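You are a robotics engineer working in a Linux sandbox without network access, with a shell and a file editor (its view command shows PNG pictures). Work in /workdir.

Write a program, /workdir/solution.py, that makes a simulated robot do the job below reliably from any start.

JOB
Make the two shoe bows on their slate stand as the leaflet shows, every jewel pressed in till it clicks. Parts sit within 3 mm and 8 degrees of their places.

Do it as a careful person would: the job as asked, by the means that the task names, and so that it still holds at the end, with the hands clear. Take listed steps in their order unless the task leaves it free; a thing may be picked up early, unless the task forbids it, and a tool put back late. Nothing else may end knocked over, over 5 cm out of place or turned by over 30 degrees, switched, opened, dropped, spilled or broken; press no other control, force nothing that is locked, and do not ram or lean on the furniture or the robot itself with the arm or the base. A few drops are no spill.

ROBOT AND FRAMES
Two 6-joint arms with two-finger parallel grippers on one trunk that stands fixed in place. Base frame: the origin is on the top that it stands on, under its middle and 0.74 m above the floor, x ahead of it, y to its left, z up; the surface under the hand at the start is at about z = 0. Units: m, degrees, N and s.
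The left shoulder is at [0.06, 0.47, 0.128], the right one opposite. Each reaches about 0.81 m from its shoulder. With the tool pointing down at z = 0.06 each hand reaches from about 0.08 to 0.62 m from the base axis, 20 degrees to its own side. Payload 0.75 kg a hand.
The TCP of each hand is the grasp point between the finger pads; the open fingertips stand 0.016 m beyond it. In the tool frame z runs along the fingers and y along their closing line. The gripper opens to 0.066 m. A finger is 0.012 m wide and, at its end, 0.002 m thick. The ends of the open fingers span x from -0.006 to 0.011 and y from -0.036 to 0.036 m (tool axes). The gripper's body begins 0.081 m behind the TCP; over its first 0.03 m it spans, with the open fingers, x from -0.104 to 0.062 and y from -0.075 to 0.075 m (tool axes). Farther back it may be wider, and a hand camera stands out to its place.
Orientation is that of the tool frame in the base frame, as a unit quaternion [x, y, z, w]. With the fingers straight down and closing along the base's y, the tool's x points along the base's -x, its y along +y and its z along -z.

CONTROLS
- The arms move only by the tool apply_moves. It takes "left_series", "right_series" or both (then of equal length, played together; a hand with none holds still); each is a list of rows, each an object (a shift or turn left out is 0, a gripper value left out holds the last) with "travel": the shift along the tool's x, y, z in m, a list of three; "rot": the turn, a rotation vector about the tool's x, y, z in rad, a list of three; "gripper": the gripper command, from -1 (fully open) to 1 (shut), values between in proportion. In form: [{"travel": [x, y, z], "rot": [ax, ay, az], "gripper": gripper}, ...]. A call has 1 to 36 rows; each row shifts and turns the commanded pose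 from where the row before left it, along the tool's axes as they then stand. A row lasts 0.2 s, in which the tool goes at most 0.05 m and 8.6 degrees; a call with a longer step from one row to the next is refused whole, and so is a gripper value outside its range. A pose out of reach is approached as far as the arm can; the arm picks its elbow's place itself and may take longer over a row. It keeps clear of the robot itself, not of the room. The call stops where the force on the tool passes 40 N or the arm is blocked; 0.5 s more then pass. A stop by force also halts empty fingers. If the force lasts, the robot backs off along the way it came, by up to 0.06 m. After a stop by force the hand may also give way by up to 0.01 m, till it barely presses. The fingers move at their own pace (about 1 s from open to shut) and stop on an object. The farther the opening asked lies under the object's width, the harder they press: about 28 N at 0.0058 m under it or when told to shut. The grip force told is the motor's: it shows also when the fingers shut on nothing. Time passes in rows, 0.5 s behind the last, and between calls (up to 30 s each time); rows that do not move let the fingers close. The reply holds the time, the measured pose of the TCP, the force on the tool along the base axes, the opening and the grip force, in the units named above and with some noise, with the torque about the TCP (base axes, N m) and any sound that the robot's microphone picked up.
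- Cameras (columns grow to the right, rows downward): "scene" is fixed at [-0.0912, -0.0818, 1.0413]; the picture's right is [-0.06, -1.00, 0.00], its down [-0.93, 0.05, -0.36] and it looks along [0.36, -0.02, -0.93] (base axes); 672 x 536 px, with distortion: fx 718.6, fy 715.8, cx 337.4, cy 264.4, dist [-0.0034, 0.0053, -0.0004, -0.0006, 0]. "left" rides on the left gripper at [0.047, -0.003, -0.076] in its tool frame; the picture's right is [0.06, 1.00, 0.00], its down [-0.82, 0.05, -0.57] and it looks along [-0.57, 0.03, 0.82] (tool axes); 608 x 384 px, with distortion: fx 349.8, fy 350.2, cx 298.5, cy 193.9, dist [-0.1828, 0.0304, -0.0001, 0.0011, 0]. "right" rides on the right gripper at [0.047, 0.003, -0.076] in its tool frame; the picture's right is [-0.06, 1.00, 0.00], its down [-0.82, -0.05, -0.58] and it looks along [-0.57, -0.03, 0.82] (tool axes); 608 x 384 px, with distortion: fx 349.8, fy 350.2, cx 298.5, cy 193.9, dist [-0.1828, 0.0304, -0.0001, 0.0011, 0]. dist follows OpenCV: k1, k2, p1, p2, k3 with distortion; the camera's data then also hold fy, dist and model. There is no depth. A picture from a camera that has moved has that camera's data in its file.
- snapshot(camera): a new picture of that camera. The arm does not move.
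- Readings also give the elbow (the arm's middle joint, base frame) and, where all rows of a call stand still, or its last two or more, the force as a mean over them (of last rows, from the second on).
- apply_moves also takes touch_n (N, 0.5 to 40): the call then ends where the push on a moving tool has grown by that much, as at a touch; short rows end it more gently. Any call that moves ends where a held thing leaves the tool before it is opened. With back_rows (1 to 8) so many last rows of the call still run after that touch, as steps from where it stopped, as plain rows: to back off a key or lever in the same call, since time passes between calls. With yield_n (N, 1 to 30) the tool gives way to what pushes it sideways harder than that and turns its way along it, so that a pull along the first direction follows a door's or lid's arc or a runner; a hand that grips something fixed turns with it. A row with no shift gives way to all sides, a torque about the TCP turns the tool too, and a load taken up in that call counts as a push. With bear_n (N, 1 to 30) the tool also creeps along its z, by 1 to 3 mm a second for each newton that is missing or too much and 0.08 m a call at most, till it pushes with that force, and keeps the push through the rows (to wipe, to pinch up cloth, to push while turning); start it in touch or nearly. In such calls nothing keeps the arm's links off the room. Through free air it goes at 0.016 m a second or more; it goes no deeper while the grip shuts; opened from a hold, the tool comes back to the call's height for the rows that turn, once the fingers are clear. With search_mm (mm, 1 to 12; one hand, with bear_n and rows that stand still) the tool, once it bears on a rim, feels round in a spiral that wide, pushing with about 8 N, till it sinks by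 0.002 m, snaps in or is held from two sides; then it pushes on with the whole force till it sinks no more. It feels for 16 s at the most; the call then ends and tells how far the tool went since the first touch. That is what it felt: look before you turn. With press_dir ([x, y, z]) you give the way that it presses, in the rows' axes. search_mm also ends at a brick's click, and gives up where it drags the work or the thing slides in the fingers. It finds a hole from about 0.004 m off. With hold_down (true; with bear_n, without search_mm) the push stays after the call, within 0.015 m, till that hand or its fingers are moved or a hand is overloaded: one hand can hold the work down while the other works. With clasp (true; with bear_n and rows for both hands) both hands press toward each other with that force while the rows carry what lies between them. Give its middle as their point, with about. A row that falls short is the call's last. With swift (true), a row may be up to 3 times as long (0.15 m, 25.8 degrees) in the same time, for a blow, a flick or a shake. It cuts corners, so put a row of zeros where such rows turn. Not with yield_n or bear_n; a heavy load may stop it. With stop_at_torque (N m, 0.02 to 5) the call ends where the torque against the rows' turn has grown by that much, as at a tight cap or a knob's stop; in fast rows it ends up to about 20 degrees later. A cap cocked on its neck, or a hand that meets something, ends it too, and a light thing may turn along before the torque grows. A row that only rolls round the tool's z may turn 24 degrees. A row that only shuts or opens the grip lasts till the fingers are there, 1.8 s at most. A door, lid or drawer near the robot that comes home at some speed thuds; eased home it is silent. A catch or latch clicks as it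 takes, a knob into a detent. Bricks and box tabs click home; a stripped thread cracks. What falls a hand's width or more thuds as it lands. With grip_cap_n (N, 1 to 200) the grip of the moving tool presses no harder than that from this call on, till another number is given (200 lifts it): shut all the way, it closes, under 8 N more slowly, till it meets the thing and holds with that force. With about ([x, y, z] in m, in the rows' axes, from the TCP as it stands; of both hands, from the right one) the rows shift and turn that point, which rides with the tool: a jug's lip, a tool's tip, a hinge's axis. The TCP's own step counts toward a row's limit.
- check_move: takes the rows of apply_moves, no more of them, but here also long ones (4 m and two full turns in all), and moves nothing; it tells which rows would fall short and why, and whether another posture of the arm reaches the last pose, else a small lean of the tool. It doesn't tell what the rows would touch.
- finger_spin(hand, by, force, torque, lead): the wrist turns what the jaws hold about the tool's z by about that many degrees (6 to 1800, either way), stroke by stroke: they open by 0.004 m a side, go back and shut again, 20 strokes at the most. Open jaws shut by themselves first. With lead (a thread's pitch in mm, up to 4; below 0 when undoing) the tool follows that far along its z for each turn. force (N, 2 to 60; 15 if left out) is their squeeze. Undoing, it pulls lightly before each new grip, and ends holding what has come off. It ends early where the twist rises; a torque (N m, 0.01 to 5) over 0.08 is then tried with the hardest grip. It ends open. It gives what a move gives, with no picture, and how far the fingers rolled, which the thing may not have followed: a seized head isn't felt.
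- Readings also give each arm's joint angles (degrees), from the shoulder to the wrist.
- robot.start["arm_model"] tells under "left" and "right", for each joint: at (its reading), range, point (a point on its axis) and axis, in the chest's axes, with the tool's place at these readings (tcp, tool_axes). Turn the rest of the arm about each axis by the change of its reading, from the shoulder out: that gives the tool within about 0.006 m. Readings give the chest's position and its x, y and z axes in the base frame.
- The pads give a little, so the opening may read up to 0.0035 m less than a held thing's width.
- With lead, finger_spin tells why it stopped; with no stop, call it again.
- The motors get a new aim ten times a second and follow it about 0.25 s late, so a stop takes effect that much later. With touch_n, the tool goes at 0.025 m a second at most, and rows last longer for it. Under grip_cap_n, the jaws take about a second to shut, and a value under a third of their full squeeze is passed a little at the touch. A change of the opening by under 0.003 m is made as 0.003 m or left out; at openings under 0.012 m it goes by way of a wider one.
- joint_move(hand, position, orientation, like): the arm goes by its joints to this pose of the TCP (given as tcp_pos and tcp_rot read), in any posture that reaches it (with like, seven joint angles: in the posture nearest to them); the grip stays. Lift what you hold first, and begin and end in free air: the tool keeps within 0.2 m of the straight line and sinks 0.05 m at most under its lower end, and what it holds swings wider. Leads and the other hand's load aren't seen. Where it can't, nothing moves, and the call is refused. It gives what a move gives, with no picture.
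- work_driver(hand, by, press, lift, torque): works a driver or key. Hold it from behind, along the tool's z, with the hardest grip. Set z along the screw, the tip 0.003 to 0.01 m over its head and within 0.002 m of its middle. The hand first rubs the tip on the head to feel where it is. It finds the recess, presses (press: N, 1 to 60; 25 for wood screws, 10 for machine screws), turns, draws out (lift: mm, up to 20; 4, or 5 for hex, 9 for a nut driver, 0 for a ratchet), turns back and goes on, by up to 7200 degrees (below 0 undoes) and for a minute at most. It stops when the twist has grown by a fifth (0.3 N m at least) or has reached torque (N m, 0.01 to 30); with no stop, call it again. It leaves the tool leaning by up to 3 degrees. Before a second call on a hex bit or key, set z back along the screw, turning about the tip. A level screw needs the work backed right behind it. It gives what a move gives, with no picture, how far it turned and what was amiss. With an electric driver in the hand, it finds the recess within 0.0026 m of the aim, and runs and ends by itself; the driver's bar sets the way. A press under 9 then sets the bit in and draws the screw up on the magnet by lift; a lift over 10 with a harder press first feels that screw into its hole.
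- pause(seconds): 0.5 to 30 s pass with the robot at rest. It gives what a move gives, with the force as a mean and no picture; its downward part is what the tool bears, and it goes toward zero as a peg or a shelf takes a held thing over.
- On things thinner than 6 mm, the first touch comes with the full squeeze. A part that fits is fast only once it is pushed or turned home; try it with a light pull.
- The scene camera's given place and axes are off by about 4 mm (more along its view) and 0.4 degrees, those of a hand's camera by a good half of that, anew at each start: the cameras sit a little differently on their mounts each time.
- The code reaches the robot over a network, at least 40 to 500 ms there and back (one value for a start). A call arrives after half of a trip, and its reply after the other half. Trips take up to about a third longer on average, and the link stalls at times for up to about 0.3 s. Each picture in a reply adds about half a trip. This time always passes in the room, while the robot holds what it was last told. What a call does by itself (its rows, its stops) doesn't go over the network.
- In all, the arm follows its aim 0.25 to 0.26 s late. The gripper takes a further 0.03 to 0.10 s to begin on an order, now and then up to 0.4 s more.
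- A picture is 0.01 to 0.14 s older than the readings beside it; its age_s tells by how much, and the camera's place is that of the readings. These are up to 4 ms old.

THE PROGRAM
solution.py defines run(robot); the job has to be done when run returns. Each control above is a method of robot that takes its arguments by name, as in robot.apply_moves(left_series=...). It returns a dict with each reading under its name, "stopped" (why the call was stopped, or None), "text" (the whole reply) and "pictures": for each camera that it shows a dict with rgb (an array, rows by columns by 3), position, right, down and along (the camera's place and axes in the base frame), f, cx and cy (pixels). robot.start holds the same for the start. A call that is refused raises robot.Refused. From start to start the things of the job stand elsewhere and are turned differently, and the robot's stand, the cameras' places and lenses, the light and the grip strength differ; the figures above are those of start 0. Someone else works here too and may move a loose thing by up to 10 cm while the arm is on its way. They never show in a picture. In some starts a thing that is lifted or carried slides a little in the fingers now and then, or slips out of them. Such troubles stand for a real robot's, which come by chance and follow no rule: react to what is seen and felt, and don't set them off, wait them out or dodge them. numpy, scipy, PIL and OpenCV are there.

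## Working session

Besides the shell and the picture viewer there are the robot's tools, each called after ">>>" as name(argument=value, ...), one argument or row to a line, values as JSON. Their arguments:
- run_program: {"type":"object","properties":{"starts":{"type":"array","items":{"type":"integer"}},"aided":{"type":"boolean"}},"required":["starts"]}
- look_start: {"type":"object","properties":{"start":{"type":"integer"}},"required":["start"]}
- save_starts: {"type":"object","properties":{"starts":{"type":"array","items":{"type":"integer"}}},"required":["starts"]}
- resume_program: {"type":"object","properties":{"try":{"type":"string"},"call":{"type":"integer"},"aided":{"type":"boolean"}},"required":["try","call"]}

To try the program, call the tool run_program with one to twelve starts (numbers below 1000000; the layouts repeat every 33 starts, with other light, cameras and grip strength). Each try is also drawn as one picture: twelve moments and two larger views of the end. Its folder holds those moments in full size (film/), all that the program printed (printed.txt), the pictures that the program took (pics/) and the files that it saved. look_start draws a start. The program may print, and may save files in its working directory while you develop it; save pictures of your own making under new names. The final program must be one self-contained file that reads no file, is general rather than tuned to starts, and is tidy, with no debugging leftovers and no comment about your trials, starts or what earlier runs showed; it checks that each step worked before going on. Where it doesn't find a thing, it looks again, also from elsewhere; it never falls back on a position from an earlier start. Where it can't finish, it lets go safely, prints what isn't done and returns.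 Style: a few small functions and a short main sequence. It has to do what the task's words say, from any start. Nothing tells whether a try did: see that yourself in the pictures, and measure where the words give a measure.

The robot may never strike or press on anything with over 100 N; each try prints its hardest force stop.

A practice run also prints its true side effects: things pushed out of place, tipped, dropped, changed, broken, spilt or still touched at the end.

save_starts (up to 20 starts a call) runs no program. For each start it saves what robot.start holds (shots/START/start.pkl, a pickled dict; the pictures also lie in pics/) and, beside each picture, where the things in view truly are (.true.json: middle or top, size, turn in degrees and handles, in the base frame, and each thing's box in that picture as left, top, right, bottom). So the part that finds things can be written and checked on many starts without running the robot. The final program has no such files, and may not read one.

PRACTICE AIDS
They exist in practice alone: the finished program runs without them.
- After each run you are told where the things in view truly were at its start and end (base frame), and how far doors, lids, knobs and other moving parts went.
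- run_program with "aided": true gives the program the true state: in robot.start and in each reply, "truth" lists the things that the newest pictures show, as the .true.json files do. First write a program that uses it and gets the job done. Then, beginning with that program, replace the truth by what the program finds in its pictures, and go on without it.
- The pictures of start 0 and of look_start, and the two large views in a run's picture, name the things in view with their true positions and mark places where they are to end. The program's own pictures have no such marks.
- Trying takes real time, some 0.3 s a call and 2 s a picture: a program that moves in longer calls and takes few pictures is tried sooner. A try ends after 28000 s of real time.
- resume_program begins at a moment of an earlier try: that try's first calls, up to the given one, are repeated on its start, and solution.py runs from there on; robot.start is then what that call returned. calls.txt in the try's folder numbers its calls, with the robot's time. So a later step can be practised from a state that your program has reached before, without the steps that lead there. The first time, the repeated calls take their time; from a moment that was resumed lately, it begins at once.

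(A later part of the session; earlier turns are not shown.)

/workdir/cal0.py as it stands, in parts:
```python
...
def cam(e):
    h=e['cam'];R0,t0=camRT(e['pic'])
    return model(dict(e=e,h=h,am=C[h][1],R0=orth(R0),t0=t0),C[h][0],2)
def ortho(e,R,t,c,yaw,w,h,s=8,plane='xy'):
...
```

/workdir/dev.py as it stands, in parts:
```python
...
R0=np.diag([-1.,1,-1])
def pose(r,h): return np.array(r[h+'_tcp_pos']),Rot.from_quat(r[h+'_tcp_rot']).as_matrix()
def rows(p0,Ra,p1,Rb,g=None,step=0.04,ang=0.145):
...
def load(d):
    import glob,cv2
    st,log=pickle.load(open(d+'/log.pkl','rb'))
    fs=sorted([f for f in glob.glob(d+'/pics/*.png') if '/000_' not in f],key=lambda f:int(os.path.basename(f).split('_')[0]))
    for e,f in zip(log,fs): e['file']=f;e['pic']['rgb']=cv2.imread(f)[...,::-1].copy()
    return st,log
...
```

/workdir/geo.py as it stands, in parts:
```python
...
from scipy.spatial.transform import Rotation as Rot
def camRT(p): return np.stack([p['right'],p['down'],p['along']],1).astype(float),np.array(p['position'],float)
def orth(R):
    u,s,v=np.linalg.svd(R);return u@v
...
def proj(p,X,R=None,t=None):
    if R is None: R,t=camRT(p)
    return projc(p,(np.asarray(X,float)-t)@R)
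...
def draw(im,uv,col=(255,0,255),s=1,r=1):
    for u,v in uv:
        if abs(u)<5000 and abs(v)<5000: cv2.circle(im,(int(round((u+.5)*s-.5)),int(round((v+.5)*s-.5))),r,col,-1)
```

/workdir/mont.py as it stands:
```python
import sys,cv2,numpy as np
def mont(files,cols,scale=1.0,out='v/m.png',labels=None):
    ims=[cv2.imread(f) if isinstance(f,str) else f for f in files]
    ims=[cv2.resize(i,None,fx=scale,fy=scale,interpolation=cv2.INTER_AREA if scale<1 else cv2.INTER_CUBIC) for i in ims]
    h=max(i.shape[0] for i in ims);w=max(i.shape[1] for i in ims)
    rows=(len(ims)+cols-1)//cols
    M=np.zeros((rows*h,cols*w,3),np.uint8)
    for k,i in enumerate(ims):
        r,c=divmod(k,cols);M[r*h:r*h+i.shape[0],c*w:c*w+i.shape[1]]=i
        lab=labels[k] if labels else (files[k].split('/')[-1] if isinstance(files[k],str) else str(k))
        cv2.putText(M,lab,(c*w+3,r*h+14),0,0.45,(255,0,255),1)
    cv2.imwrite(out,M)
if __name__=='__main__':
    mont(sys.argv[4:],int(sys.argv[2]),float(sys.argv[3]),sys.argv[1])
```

View /workdir/v/m1.png

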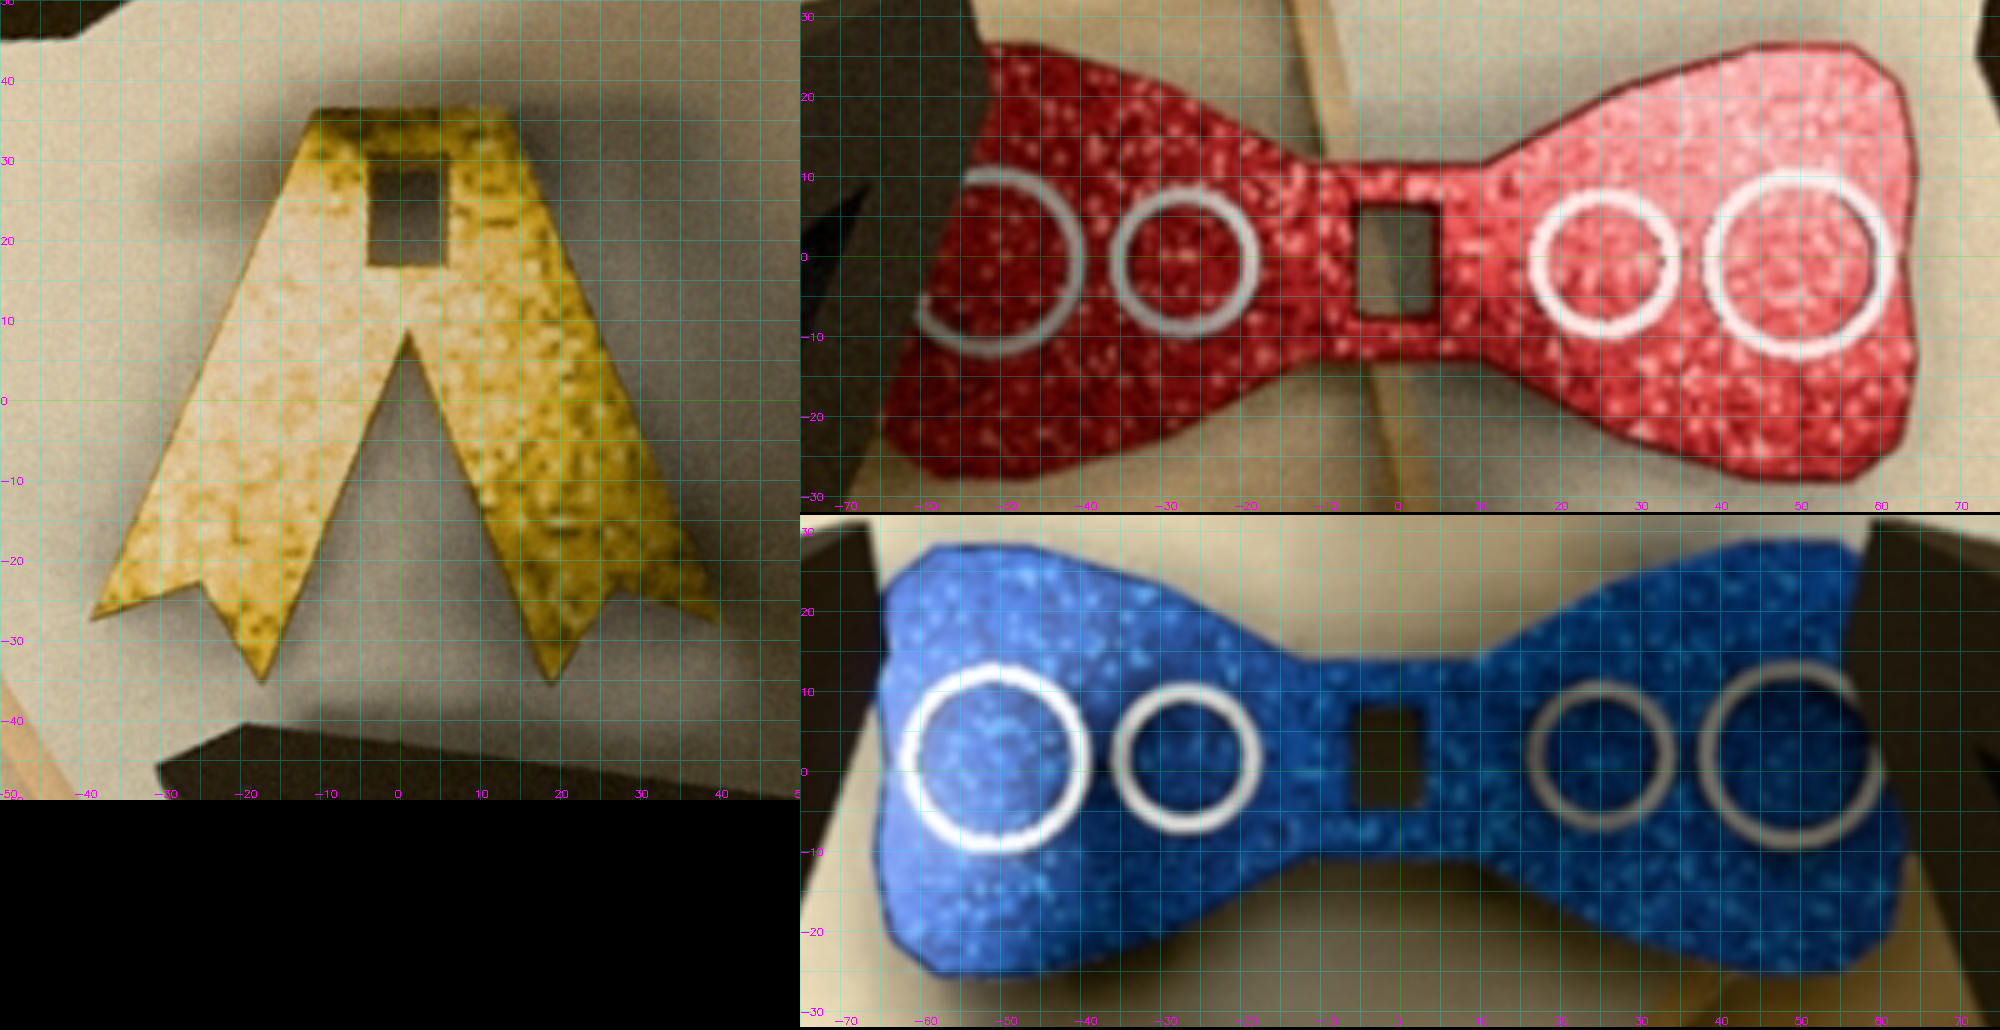

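```bash
cd /workdir; python3 - <<'E'
from cal0 import *;from mont import mont
from fit0 import fit,fmask
st,log=load('runs/008_start0')
o=lambda i,*a,**k:ortho(log[i],*cam(log[i]),*a,**k)
def side(i,c,w=40,h=32,yaw=None):
    R,t=cam(log[i]);d=np.array(c)-t
    print(i,'elev',np.degrees(np.arctan2(-d[2],np.hypot(*d[:2]))),np.linalg.norm(d))
    return ortho(log[i],R,t,c,np.degrees(np.arctan2(d[1],d[0]))-90 if yaw is None else yaw,w,h,12,'xz')
ims=[o(8,[.312,-.16,.046],-90,40,32,12),o(11,[.312,-.16,.046],-90,40,32,12),o(8,[.312,-.109,.03],-90,40,32,12),o(11,[.312,-.109,.03],-90,40,32,12),
 side(9,[.306,-.16,.036],yaw=-90),side(10,[.312,-.164,.036],yaw=0),side(10,[.312,-.109,.03]),o(16,[.416,-.211,.022],-54,40,32,12),
 side(13,[.37,-.11,.02]),side(14,[.396,-.011,.02]),side(15,[.416-.014*np.cos(.628),-.211-.014*np.sin(.628),.02],yaw=-54),side(12,[.416,-.211,.02])]
mont(ims,4,1,'v/m1.png')
E
```

```text
9 elev 35.038398237482944 0.12749811478262324
10 elev 39.936960642542886 0.12769091631295157
10 elev 29.913670154790736 0.17640149734281024
13 elev 29.917876656539413 0.13267334211499426
14 elev 31.268079579779293 0.12992404580622843
15 elev 34.20159628285712 0.10220247052416337
12 elev 32.29630614064914 0.13956986051273576
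```

View /workdir/v/m1.png

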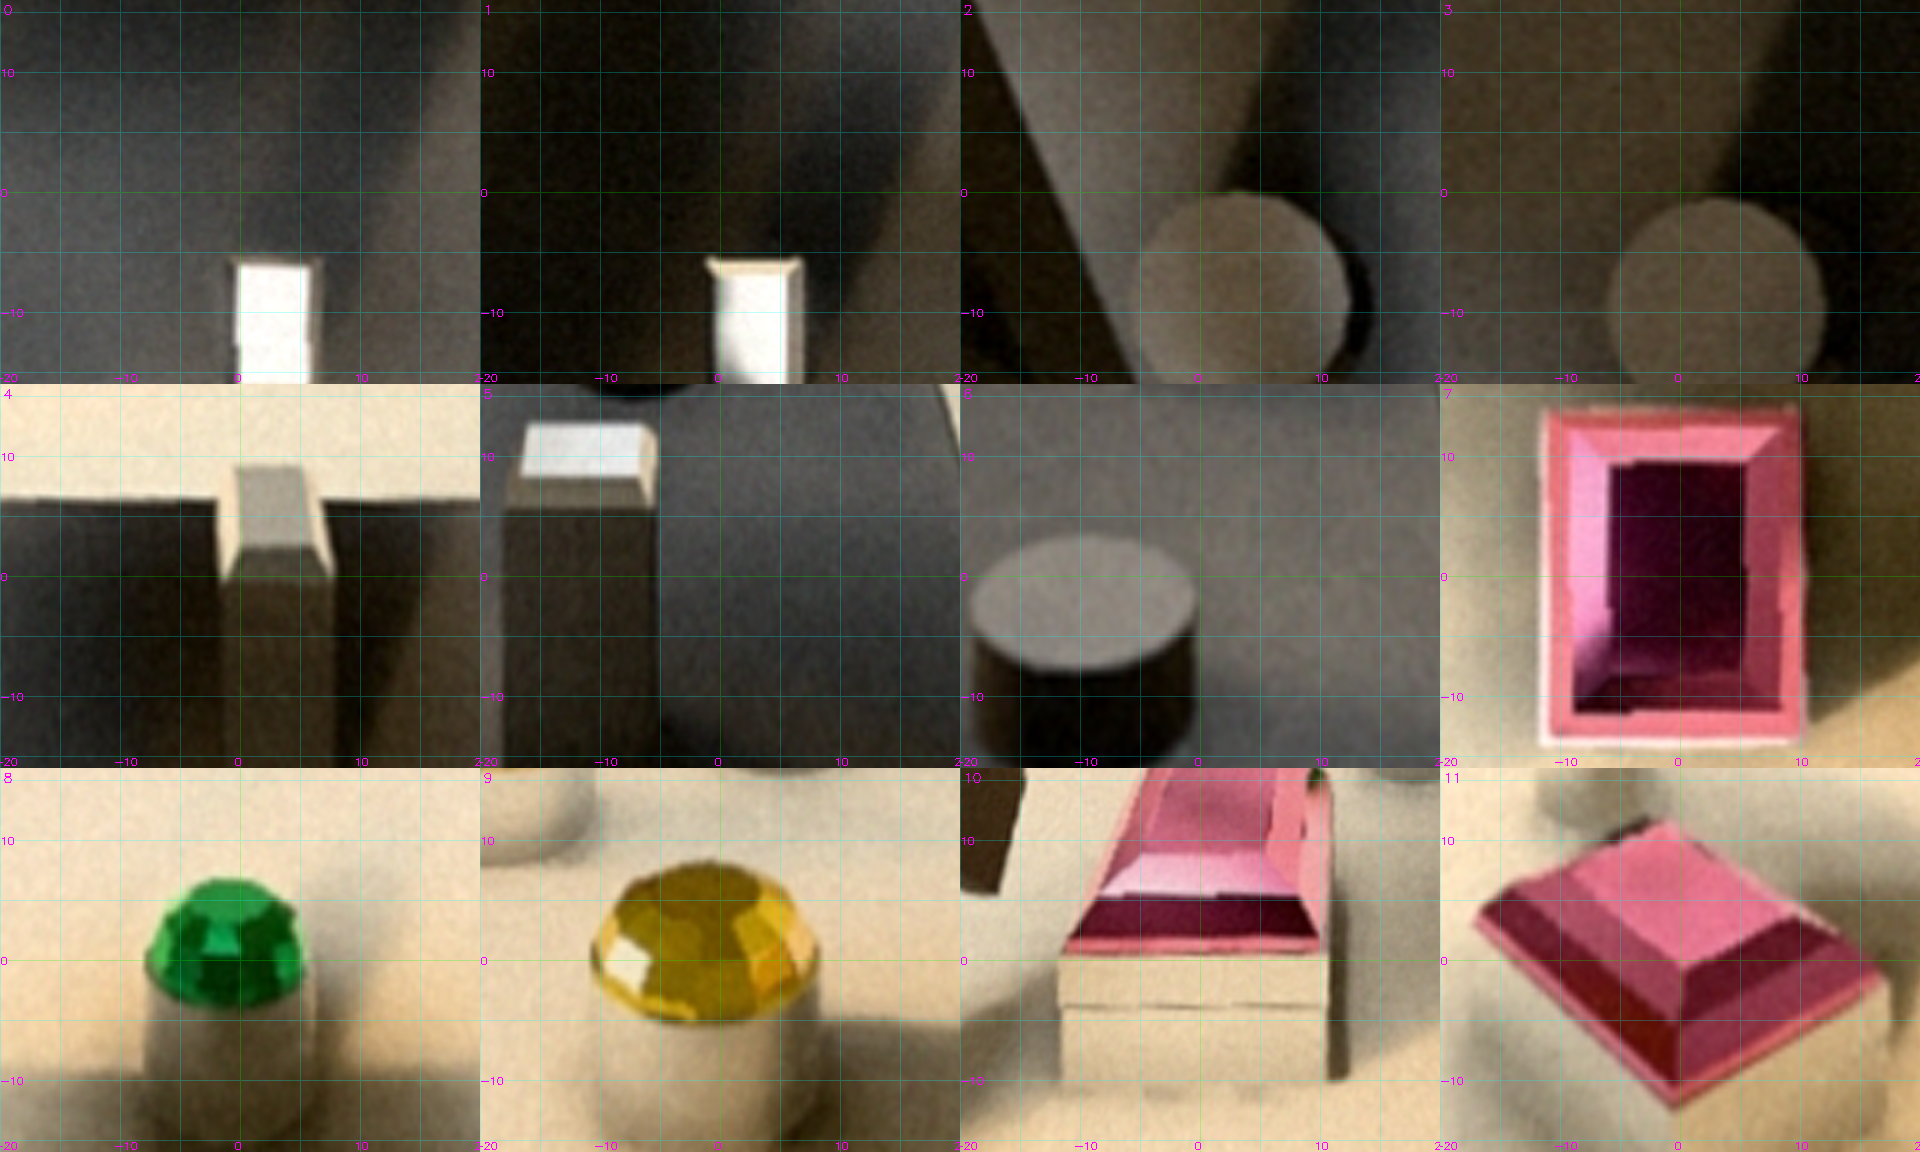

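```bash
cd /workdir; python3 - <<'E'
from dev import *;from geo import *;from mont import mont
st,log=load('runs/008_start0')
ims=[]
for i in(0,2,4,5):
    e=log[i];p=e['pic'];q,Q=pose(e['r'],'right');R,t=camRT(p)
    Rm=Q.T@orth(R);tm=Q.T@(t-q)
    if i==0: print(Rm.round(4),tm.round(4))
    im=(255*(p['rgb'][...,::-1]/255.)**0.55).astype(np.uint8)
    w=e['r']['right_width']/2
    im=cv2.resize(im,None,fx=1.6,fy=1.6,interpolation=cv2.INTER_CUBIC)
    draw(im,proj(p,[[x,s*w,.016] for x in(-.006,.006) for s in(-1,1)],Rm,tm),s=1.6,r=2)
    for x in range(0,608,50): cv2.putText(im,str(x),(int(x*1.6),12),0,.35,(255,0,0));cv2.line(im,(int(x*1.6),0),(int(x*1.6),5),(255,0,0))
    ims.append(im)
mont(ims,2,1,'v/m1.png')
E
```

```text
[[-0.0589 -0.8176 -0.5728]
 [ 0.9983 -0.0476 -0.0346]
 [ 0.001  -0.5738  0.819 ]] [ 0.0466  0.0029 -0.0755]
```

View /workdir/v/m1.png

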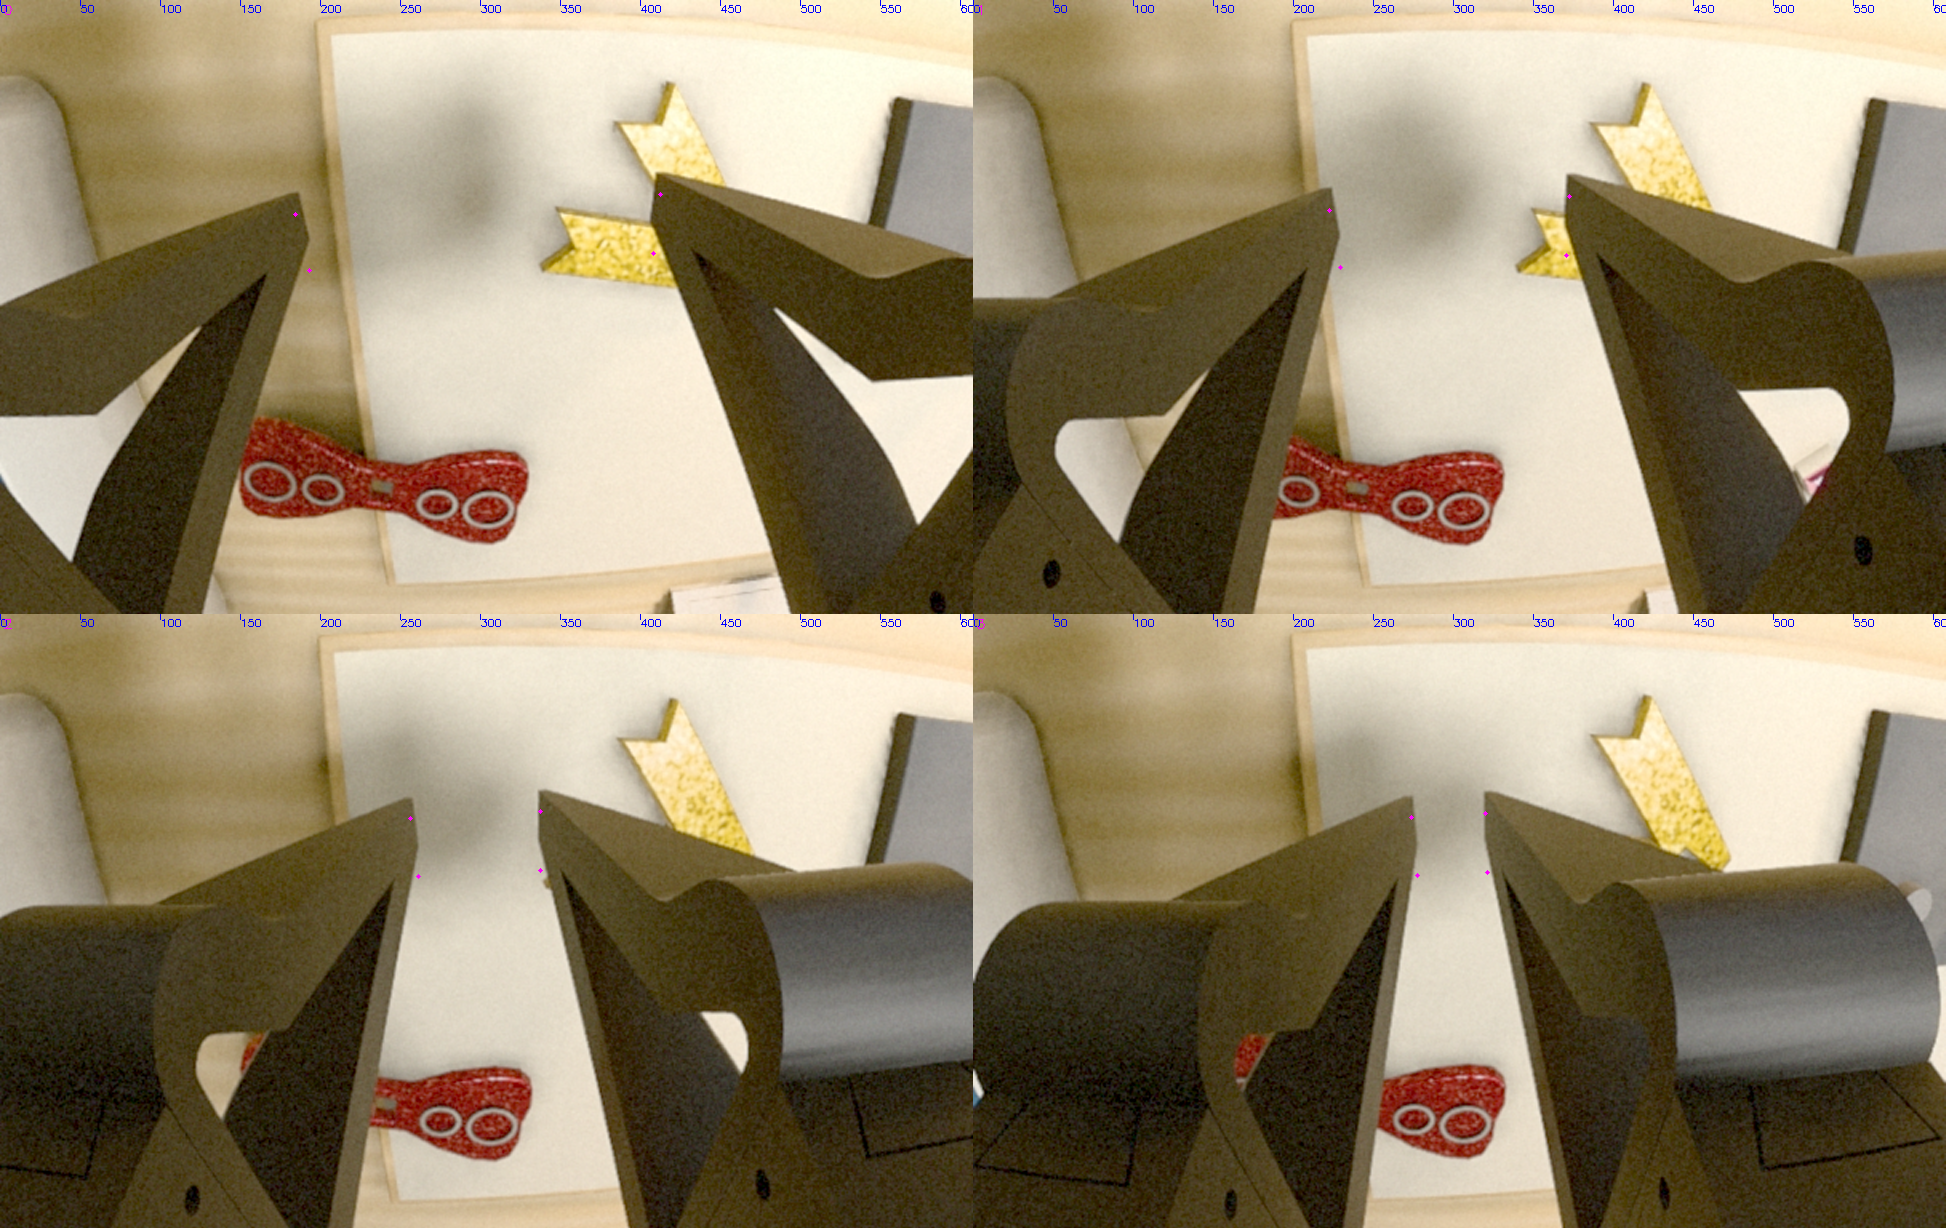

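```bash
cd /workdir; python3 - <<'E'
from dev import *;from geo import *;from mont import mont
ims=[]
for h in('left','right'):
  for i in range(12):
    d=pickle.load(open(f'shots/{i}/start.pkl','rb'));p=d['pictures'][h];q,Q=pose(d,h);R,t=camRT(p)
    Rm=Q.T@orth(R);tm=Q.T@(t-q)
    im=(255*(p['rgb'][...,::-1]/255.)**0.55).astype(np.uint8)
    w=d[h+'_width']/2
    draw(im,proj(p,[[x,s*w,.016] for x in(-.006,.006) for s in(-1,1)],Rm,tm),r=2)
    ims.append(im[80:200,150:450])
    if i<3: print(tm.round(4),Rot.from_matrix(Rm).as_rotvec(degrees=True).round(2))
mont(ims,6,1,'v/m1.png')
E
```

```text
[ 0.046  -0.0037 -0.0747] [-27.93 -26.31  83.6 ]
[ 0.0459 -0.0026 -0.0749] [-28.14 -26.4   83.68]
[ 0.0464 -0.0017 -0.0749] [-28.13 -26.4   83.55]
[ 0.0466  0.0033 -0.0754] [-26.75 -28.48  90.25]
[ 0.0471  0.0032 -0.0755] [-27.04 -28.54  90.25]
[ 0.0474  0.0032 -0.0754] [-26.74 -28.42  90.14]
```

View /workdir/v/m1.png

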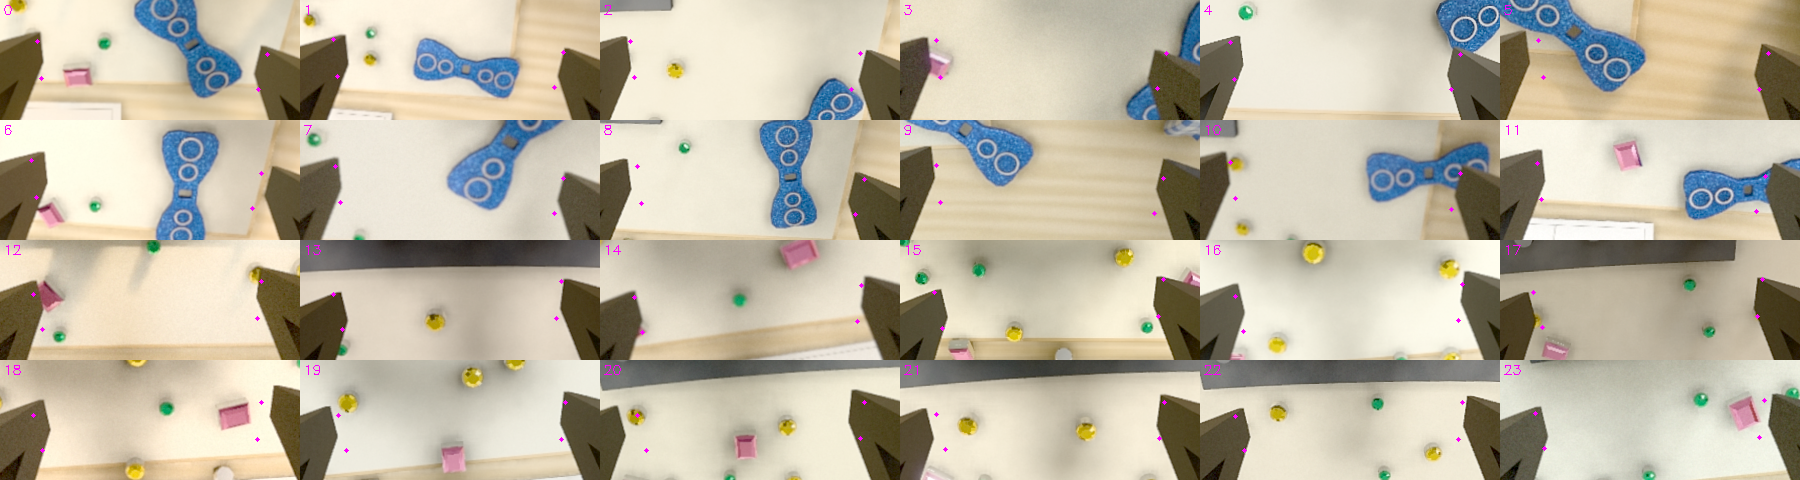

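```bash
mkdir -p /workdir/src; cd /workdir; cat > src/a_geometry.py <<'E'
import cv2
import numpy as np
from scipy.ndimage import gaussian_filter1d
from scipy.optimize import least_squares
from scipy.spatial.transform import Rotation

cv2.setNumThreads(1)
MM, DEG = 0.001, np.pi / 180
X, Y, Z = np.eye(3)


class Trouble(Exception):
    """A step did not work out as planned."""


# ---------------------------------------------------------------- rigid poses

def shift(x=0.0, y=0.0, z=0.0):
    pose = np.eye(4)
    pose[:3, 3] = x, y, z
    return pose


def turn(axis, degrees):
    pose = np.eye(4)
    pose[:3, :3] = cv2.Rodrigues(np.asarray(axis, float) * degrees * DEG)[0]
    return pose


def inverse(pose):
    back = np.eye(4)
    back[:3, :3] = pose[:3, :3].T
    back[:3, 3] = -pose[:3, 3] @ pose[:3, :3]
    return back


def carry(pose, points):
    return points @ pose[:3, :3].T + pose[:3, 3]


def nudge(pose, step):
    """Shift a pose by step[:3] and turn it about its own origin by step[3:]."""
    moved = pose.copy()
    moved[:3, :3] = cv2.Rodrigues(np.asarray(step[3:], float))[0] @ pose[:3, :3]
    moved[:3, 3] += step[:3]
    return moved


def difference(pose, base):
    """The step that nudges base onto pose."""
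    spin = Rotation.from_matrix(pose[:3, :3] @ base[:3, :3].T).as_rotvec()
    return np.r_[pose[:3, 3] - base[:3, 3], spin]


def raised(pose, height):
    return shift(z=height) @ pose


def unit(vector):
    return vector / (np.linalg.norm(vector, axis=-1, keepdims=True) + 1e-12)


def trust(metres, degrees):
    """Information matrix of a pose that is known to within these spreads."""
    spread = np.r_[np.broadcast_to(metres, 3), np.broadcast_to(degrees, 3) * DEG]
    return np.diag(spread ** -2.0)


def along(corners, spacing, closed=True):
    """Points spread along a polygon's sides, and the side's direction at each."""
    points, directions = [], []
    ends = np.roll(corners, -1, axis=0)
    for a, b in zip(corners if closed else corners[:-1], ends):
        count = max(1, round(np.linalg.norm(b - a) / spacing))
        points += [a + (b - a) * (k + 0.5) / count for k in range(count)]
        directions += [unit(b - a)] * count
    return np.array(points), np.array(directions)
E
cat > t_edge.py <<'E'
exec(open('/workdir/src/a_geometry.py').read())
class View:
    SIZE=(760,460)
    maps={}
    def __init__(s,pic,pose):
        K=np.array([[pic['f'],0,pic['cx']],[0,pic['fy'],pic['cy']],[0,0,1]])
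        s.f=pic['f'];s.centre=np.array(s.SIZE)/2
        N=np.array([[s.f,0,s.centre[0]],[0,s.f,s.centre[1]],[0,0,1]])
        m=cv2.initUndistortRectifyMap(K,np.array(pic['dist'],float),None,N,s.SIZE,cv2.CV_32FC1)
        s.rgb=cv2.remap(pic['rgb'],*m,cv2.INTER_CUBIC,borderMode=cv2.BORDER_REPLICATE).astype(np.float32)
        s.free=cv2.remap(np.ones(pic['rgb'].shape[:2],np.uint8),*m,cv2.INTER_NEAREST)
        s.pose=pose
    def project(s,P):
        c=(P-s.pose[:3,3])@s.pose[:3,:3]
        return c[...,:2]/np.maximum(c[...,2:],1e-3)*s.f+s.centre
def sample(im,px):
    px=px.astype(np.float32).reshape(len(px),-1,2)
    return cv2.remap(im,px[...,0],px[...,1],cv2.INTER_LINEAR)
def edges(view,img,P,T,N,reach,least):
    px=view.project(P);tg=unit(view.project(P+T*1e-4)-px);n=np.c_[-tg[:,1],tg[:,0]]
    n*=np.sign(((view.project(P+N*1e-4)-px)*n).sum(1))[:,None]
    s=np.arange(-reach-3,reach+3.1,.5);line=px[:,None]+s[:,None]*n[:,None]
    v=np.mean([sample(img,line+k*tg[:,None]) for k in(-2,-1,0,1,2)],0)
    g=gaussian_filter1d(v,2,axis=1,order=1)*2
    g[cv2.erode(sample(view.free,line),np.ones((1,9)))<1]=0;g[:,:6]=0;g[:,-6:]=0
    k=g.argmax(1).clip(1,len(s)-2);i=np.arange(len(k));a,b,c=g[i,k-1],g[i,k],g[i,k+1]
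    ok=(b>least)&(a>0)&(c>0)
    off=s[k]+0.25*(a-c)/np.minimum(a-2*b+c,-1e-9)
    return ok,px+off[:,None]*n,n
def campose(p):
    T=np.eye(4);T[:3,:3]=Rotation.from_matrix(np.stack([p['right'],p['down'],p['along']],1)).as_matrix();T[:3,3]=p['position'];return T
def tcp(r,h):
    T=np.eye(4);T[:3,:3]=Rotation.from_quat(r[h+'_tcp_rot']).as_matrix();T[:3,3]=r[h+'_tcp_pos'];return T
E
cat > t_finger.py <<'E'
from t_edge import *
from dev import load
from mont import mont
np.set_printoptions(suppress=True,precision=2,linewidth=200)
st,log=load('runs/008_start0');log=log[:6]
M=inverse(tcp(log[0]['r'],'right'))@campose(log[0]['pic'])
V=[View(e['pic'],M) for e in log];W=[e['r']['right_width'] for e in log]
# x: mount(3), a, thick, Kx,Ky (z=-30), Fx,Fy (z=-40), rot(3)
def lines(x,w):
    a,th,kx,ky,fx,fy=x[3:9];P=[];T=[];N=[]
    for s in(1,-1):
        c=lambda *p:(np.array(p)*MM+[0,w/2,0])*[1,s,1]
        for p,q,n,lo,hi,cnt in((c(a,0,0),c(-a,0,0),(0,-s,0),.2,.8,6),(c(a,th,0),c(kx,ky,-30),(1,0,.3),.05,.7,14),(c(-a,0,0),c(fx,fy,-40),(0,-s,0),.1,1,14)):
            for t in np.linspace(lo,hi,cnt): P.append(p+(q-p)*t);T.append(unit(q-p));N.append(n)
    return np.array(P)+[0,0,.016],np.array(T),np.array(N,float)
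x=np.array([-5,0,0,4.8,1.5,16,22,-4.8,0,0,0,0.])
def setp(x):
    for v in V: v.pose=nudge(M,np.r_[x[:3]*MM,x[9:]*DEG])
for reach in(20,12,6,3,3):
    setp(x);H=[edges(v,v.rgb.mean(2),*lines(x,w),reach,5) for v,w in zip(V,W)]
    def f(x):
        setp(x)
        return np.r_[np.concatenate([((v.project(lines(x,w)[0])-u)*n).sum(1)[ok] for v,w,(ok,u,n) in zip(V,W,H)]),x[9:]/.3]
    r=least_squares(f,x,loss='cauchy',f_scale=reach/8);x=r.x
    print(x,np.median(abs(r.fun)),len(r.fun))
ims=[]
for v,w in list(zip(V,W))[::5]:
    im=(255*(v.rgb[...,::-1]/255)**.55).astype(np.uint8).copy()
    for u in v.project(lines(x,w)[0]): cv2.circle(im,tuple(np.round(u).astype(int)),1,(255,0,255),-1)
    for k in range(0,760,50): cv2.putText(im,str(k),(k,10),0,.3,(255,0,0));cv2.putText(im,str(k),(0,k),0,.3,(255,0,0))
    ims.append(im)
mont(ims,2,1.3,'v/m1.png')
E
python3 t_finger.py
```

```text
[ -3.09   0.14  -4.34   4.76  18.3    9.46 -19.35 -14.6    2.79   0.02  -0.     0.1 ] 0.1816426071795415 386
[  2.25   0.06  -4.35  -0.76   0.24  39.13  10.09 -12.78   3.76  -0.02   0.01   0.09] 0.17819332206988214 340
[ -0.06   0.03  -2.91   1.7    0.76  38.99  12.5  -16.14   4.06  -0.04  -0.01   0.08] 0.14452438172097115 267
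[  1.99   0.02  -4.3   -0.5   -1.25  46.99  18.1  -13.43   3.87  -0.07  -0.     0.1 ] 0.14137266405161633 246
[ -0.17   0.06  -3.38   1.74   1.4   31.48   7.63 -16.05   4.    -0.05  -0.01   0.12] 0.12274120030076774 251
```

View /workdir/v/m1.png

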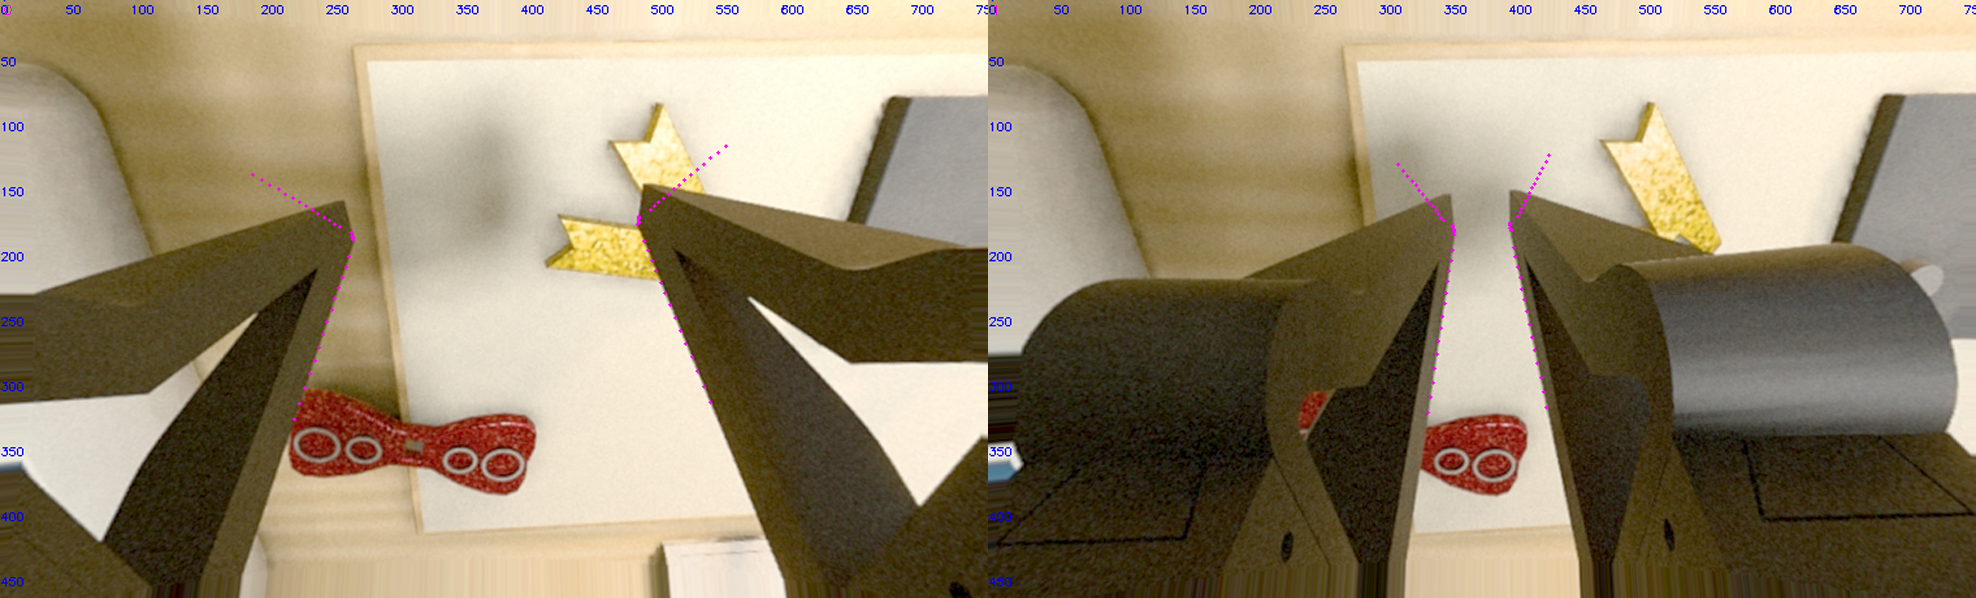

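```bash
cd /workdir; sed -i 's/^x=np.array(\[-5,0,0,4.8,1.5,16,22,-4.8,0,0,0,0.\])/x=np.array([-3.1,0.1,-4.3,4.8,1.5,12,18,-14.6,2.8,0,0,0.])/; s/for reach in(20,12,6,3,3)/for reach in(25,20,12,6,3,3)/' t_finger.py; python3 t_finger.py
```

```text
[ -3.54   0.06  -4.33   5.12   1.16  11.01  13.36 -18.5    3.73  -0.02  -0.     0.1 ] 0.1533922926034197 409
[ -3.52  -0.01  -4.31   5.09   1.45  11.05  14.54 -18.91   3.85  -0.04  -0.     0.06] 0.13454237255046525 407
[ -3.53  -0.02  -4.31   5.05   1.55  11.    14.72 -18.96   3.86  -0.04  -0.     0.05] 0.13109351163180574 400
[ -3.54  -0.02  -4.31   5.03   1.62  11.    14.71 -18.99   3.87  -0.05  -0.     0.05] 0.1221999161278026 396
[ -3.53  -0.02  -4.3    5.02   1.65  11.    14.74 -18.97   3.87  -0.04  -0.     0.05] 0.12153233794778043 396
[ -3.53  -0.02  -4.3    5.03   1.64  11.    14.75 -18.97   3.87  -0.04  -0.     0.05] 0.12395122366576998 396
```

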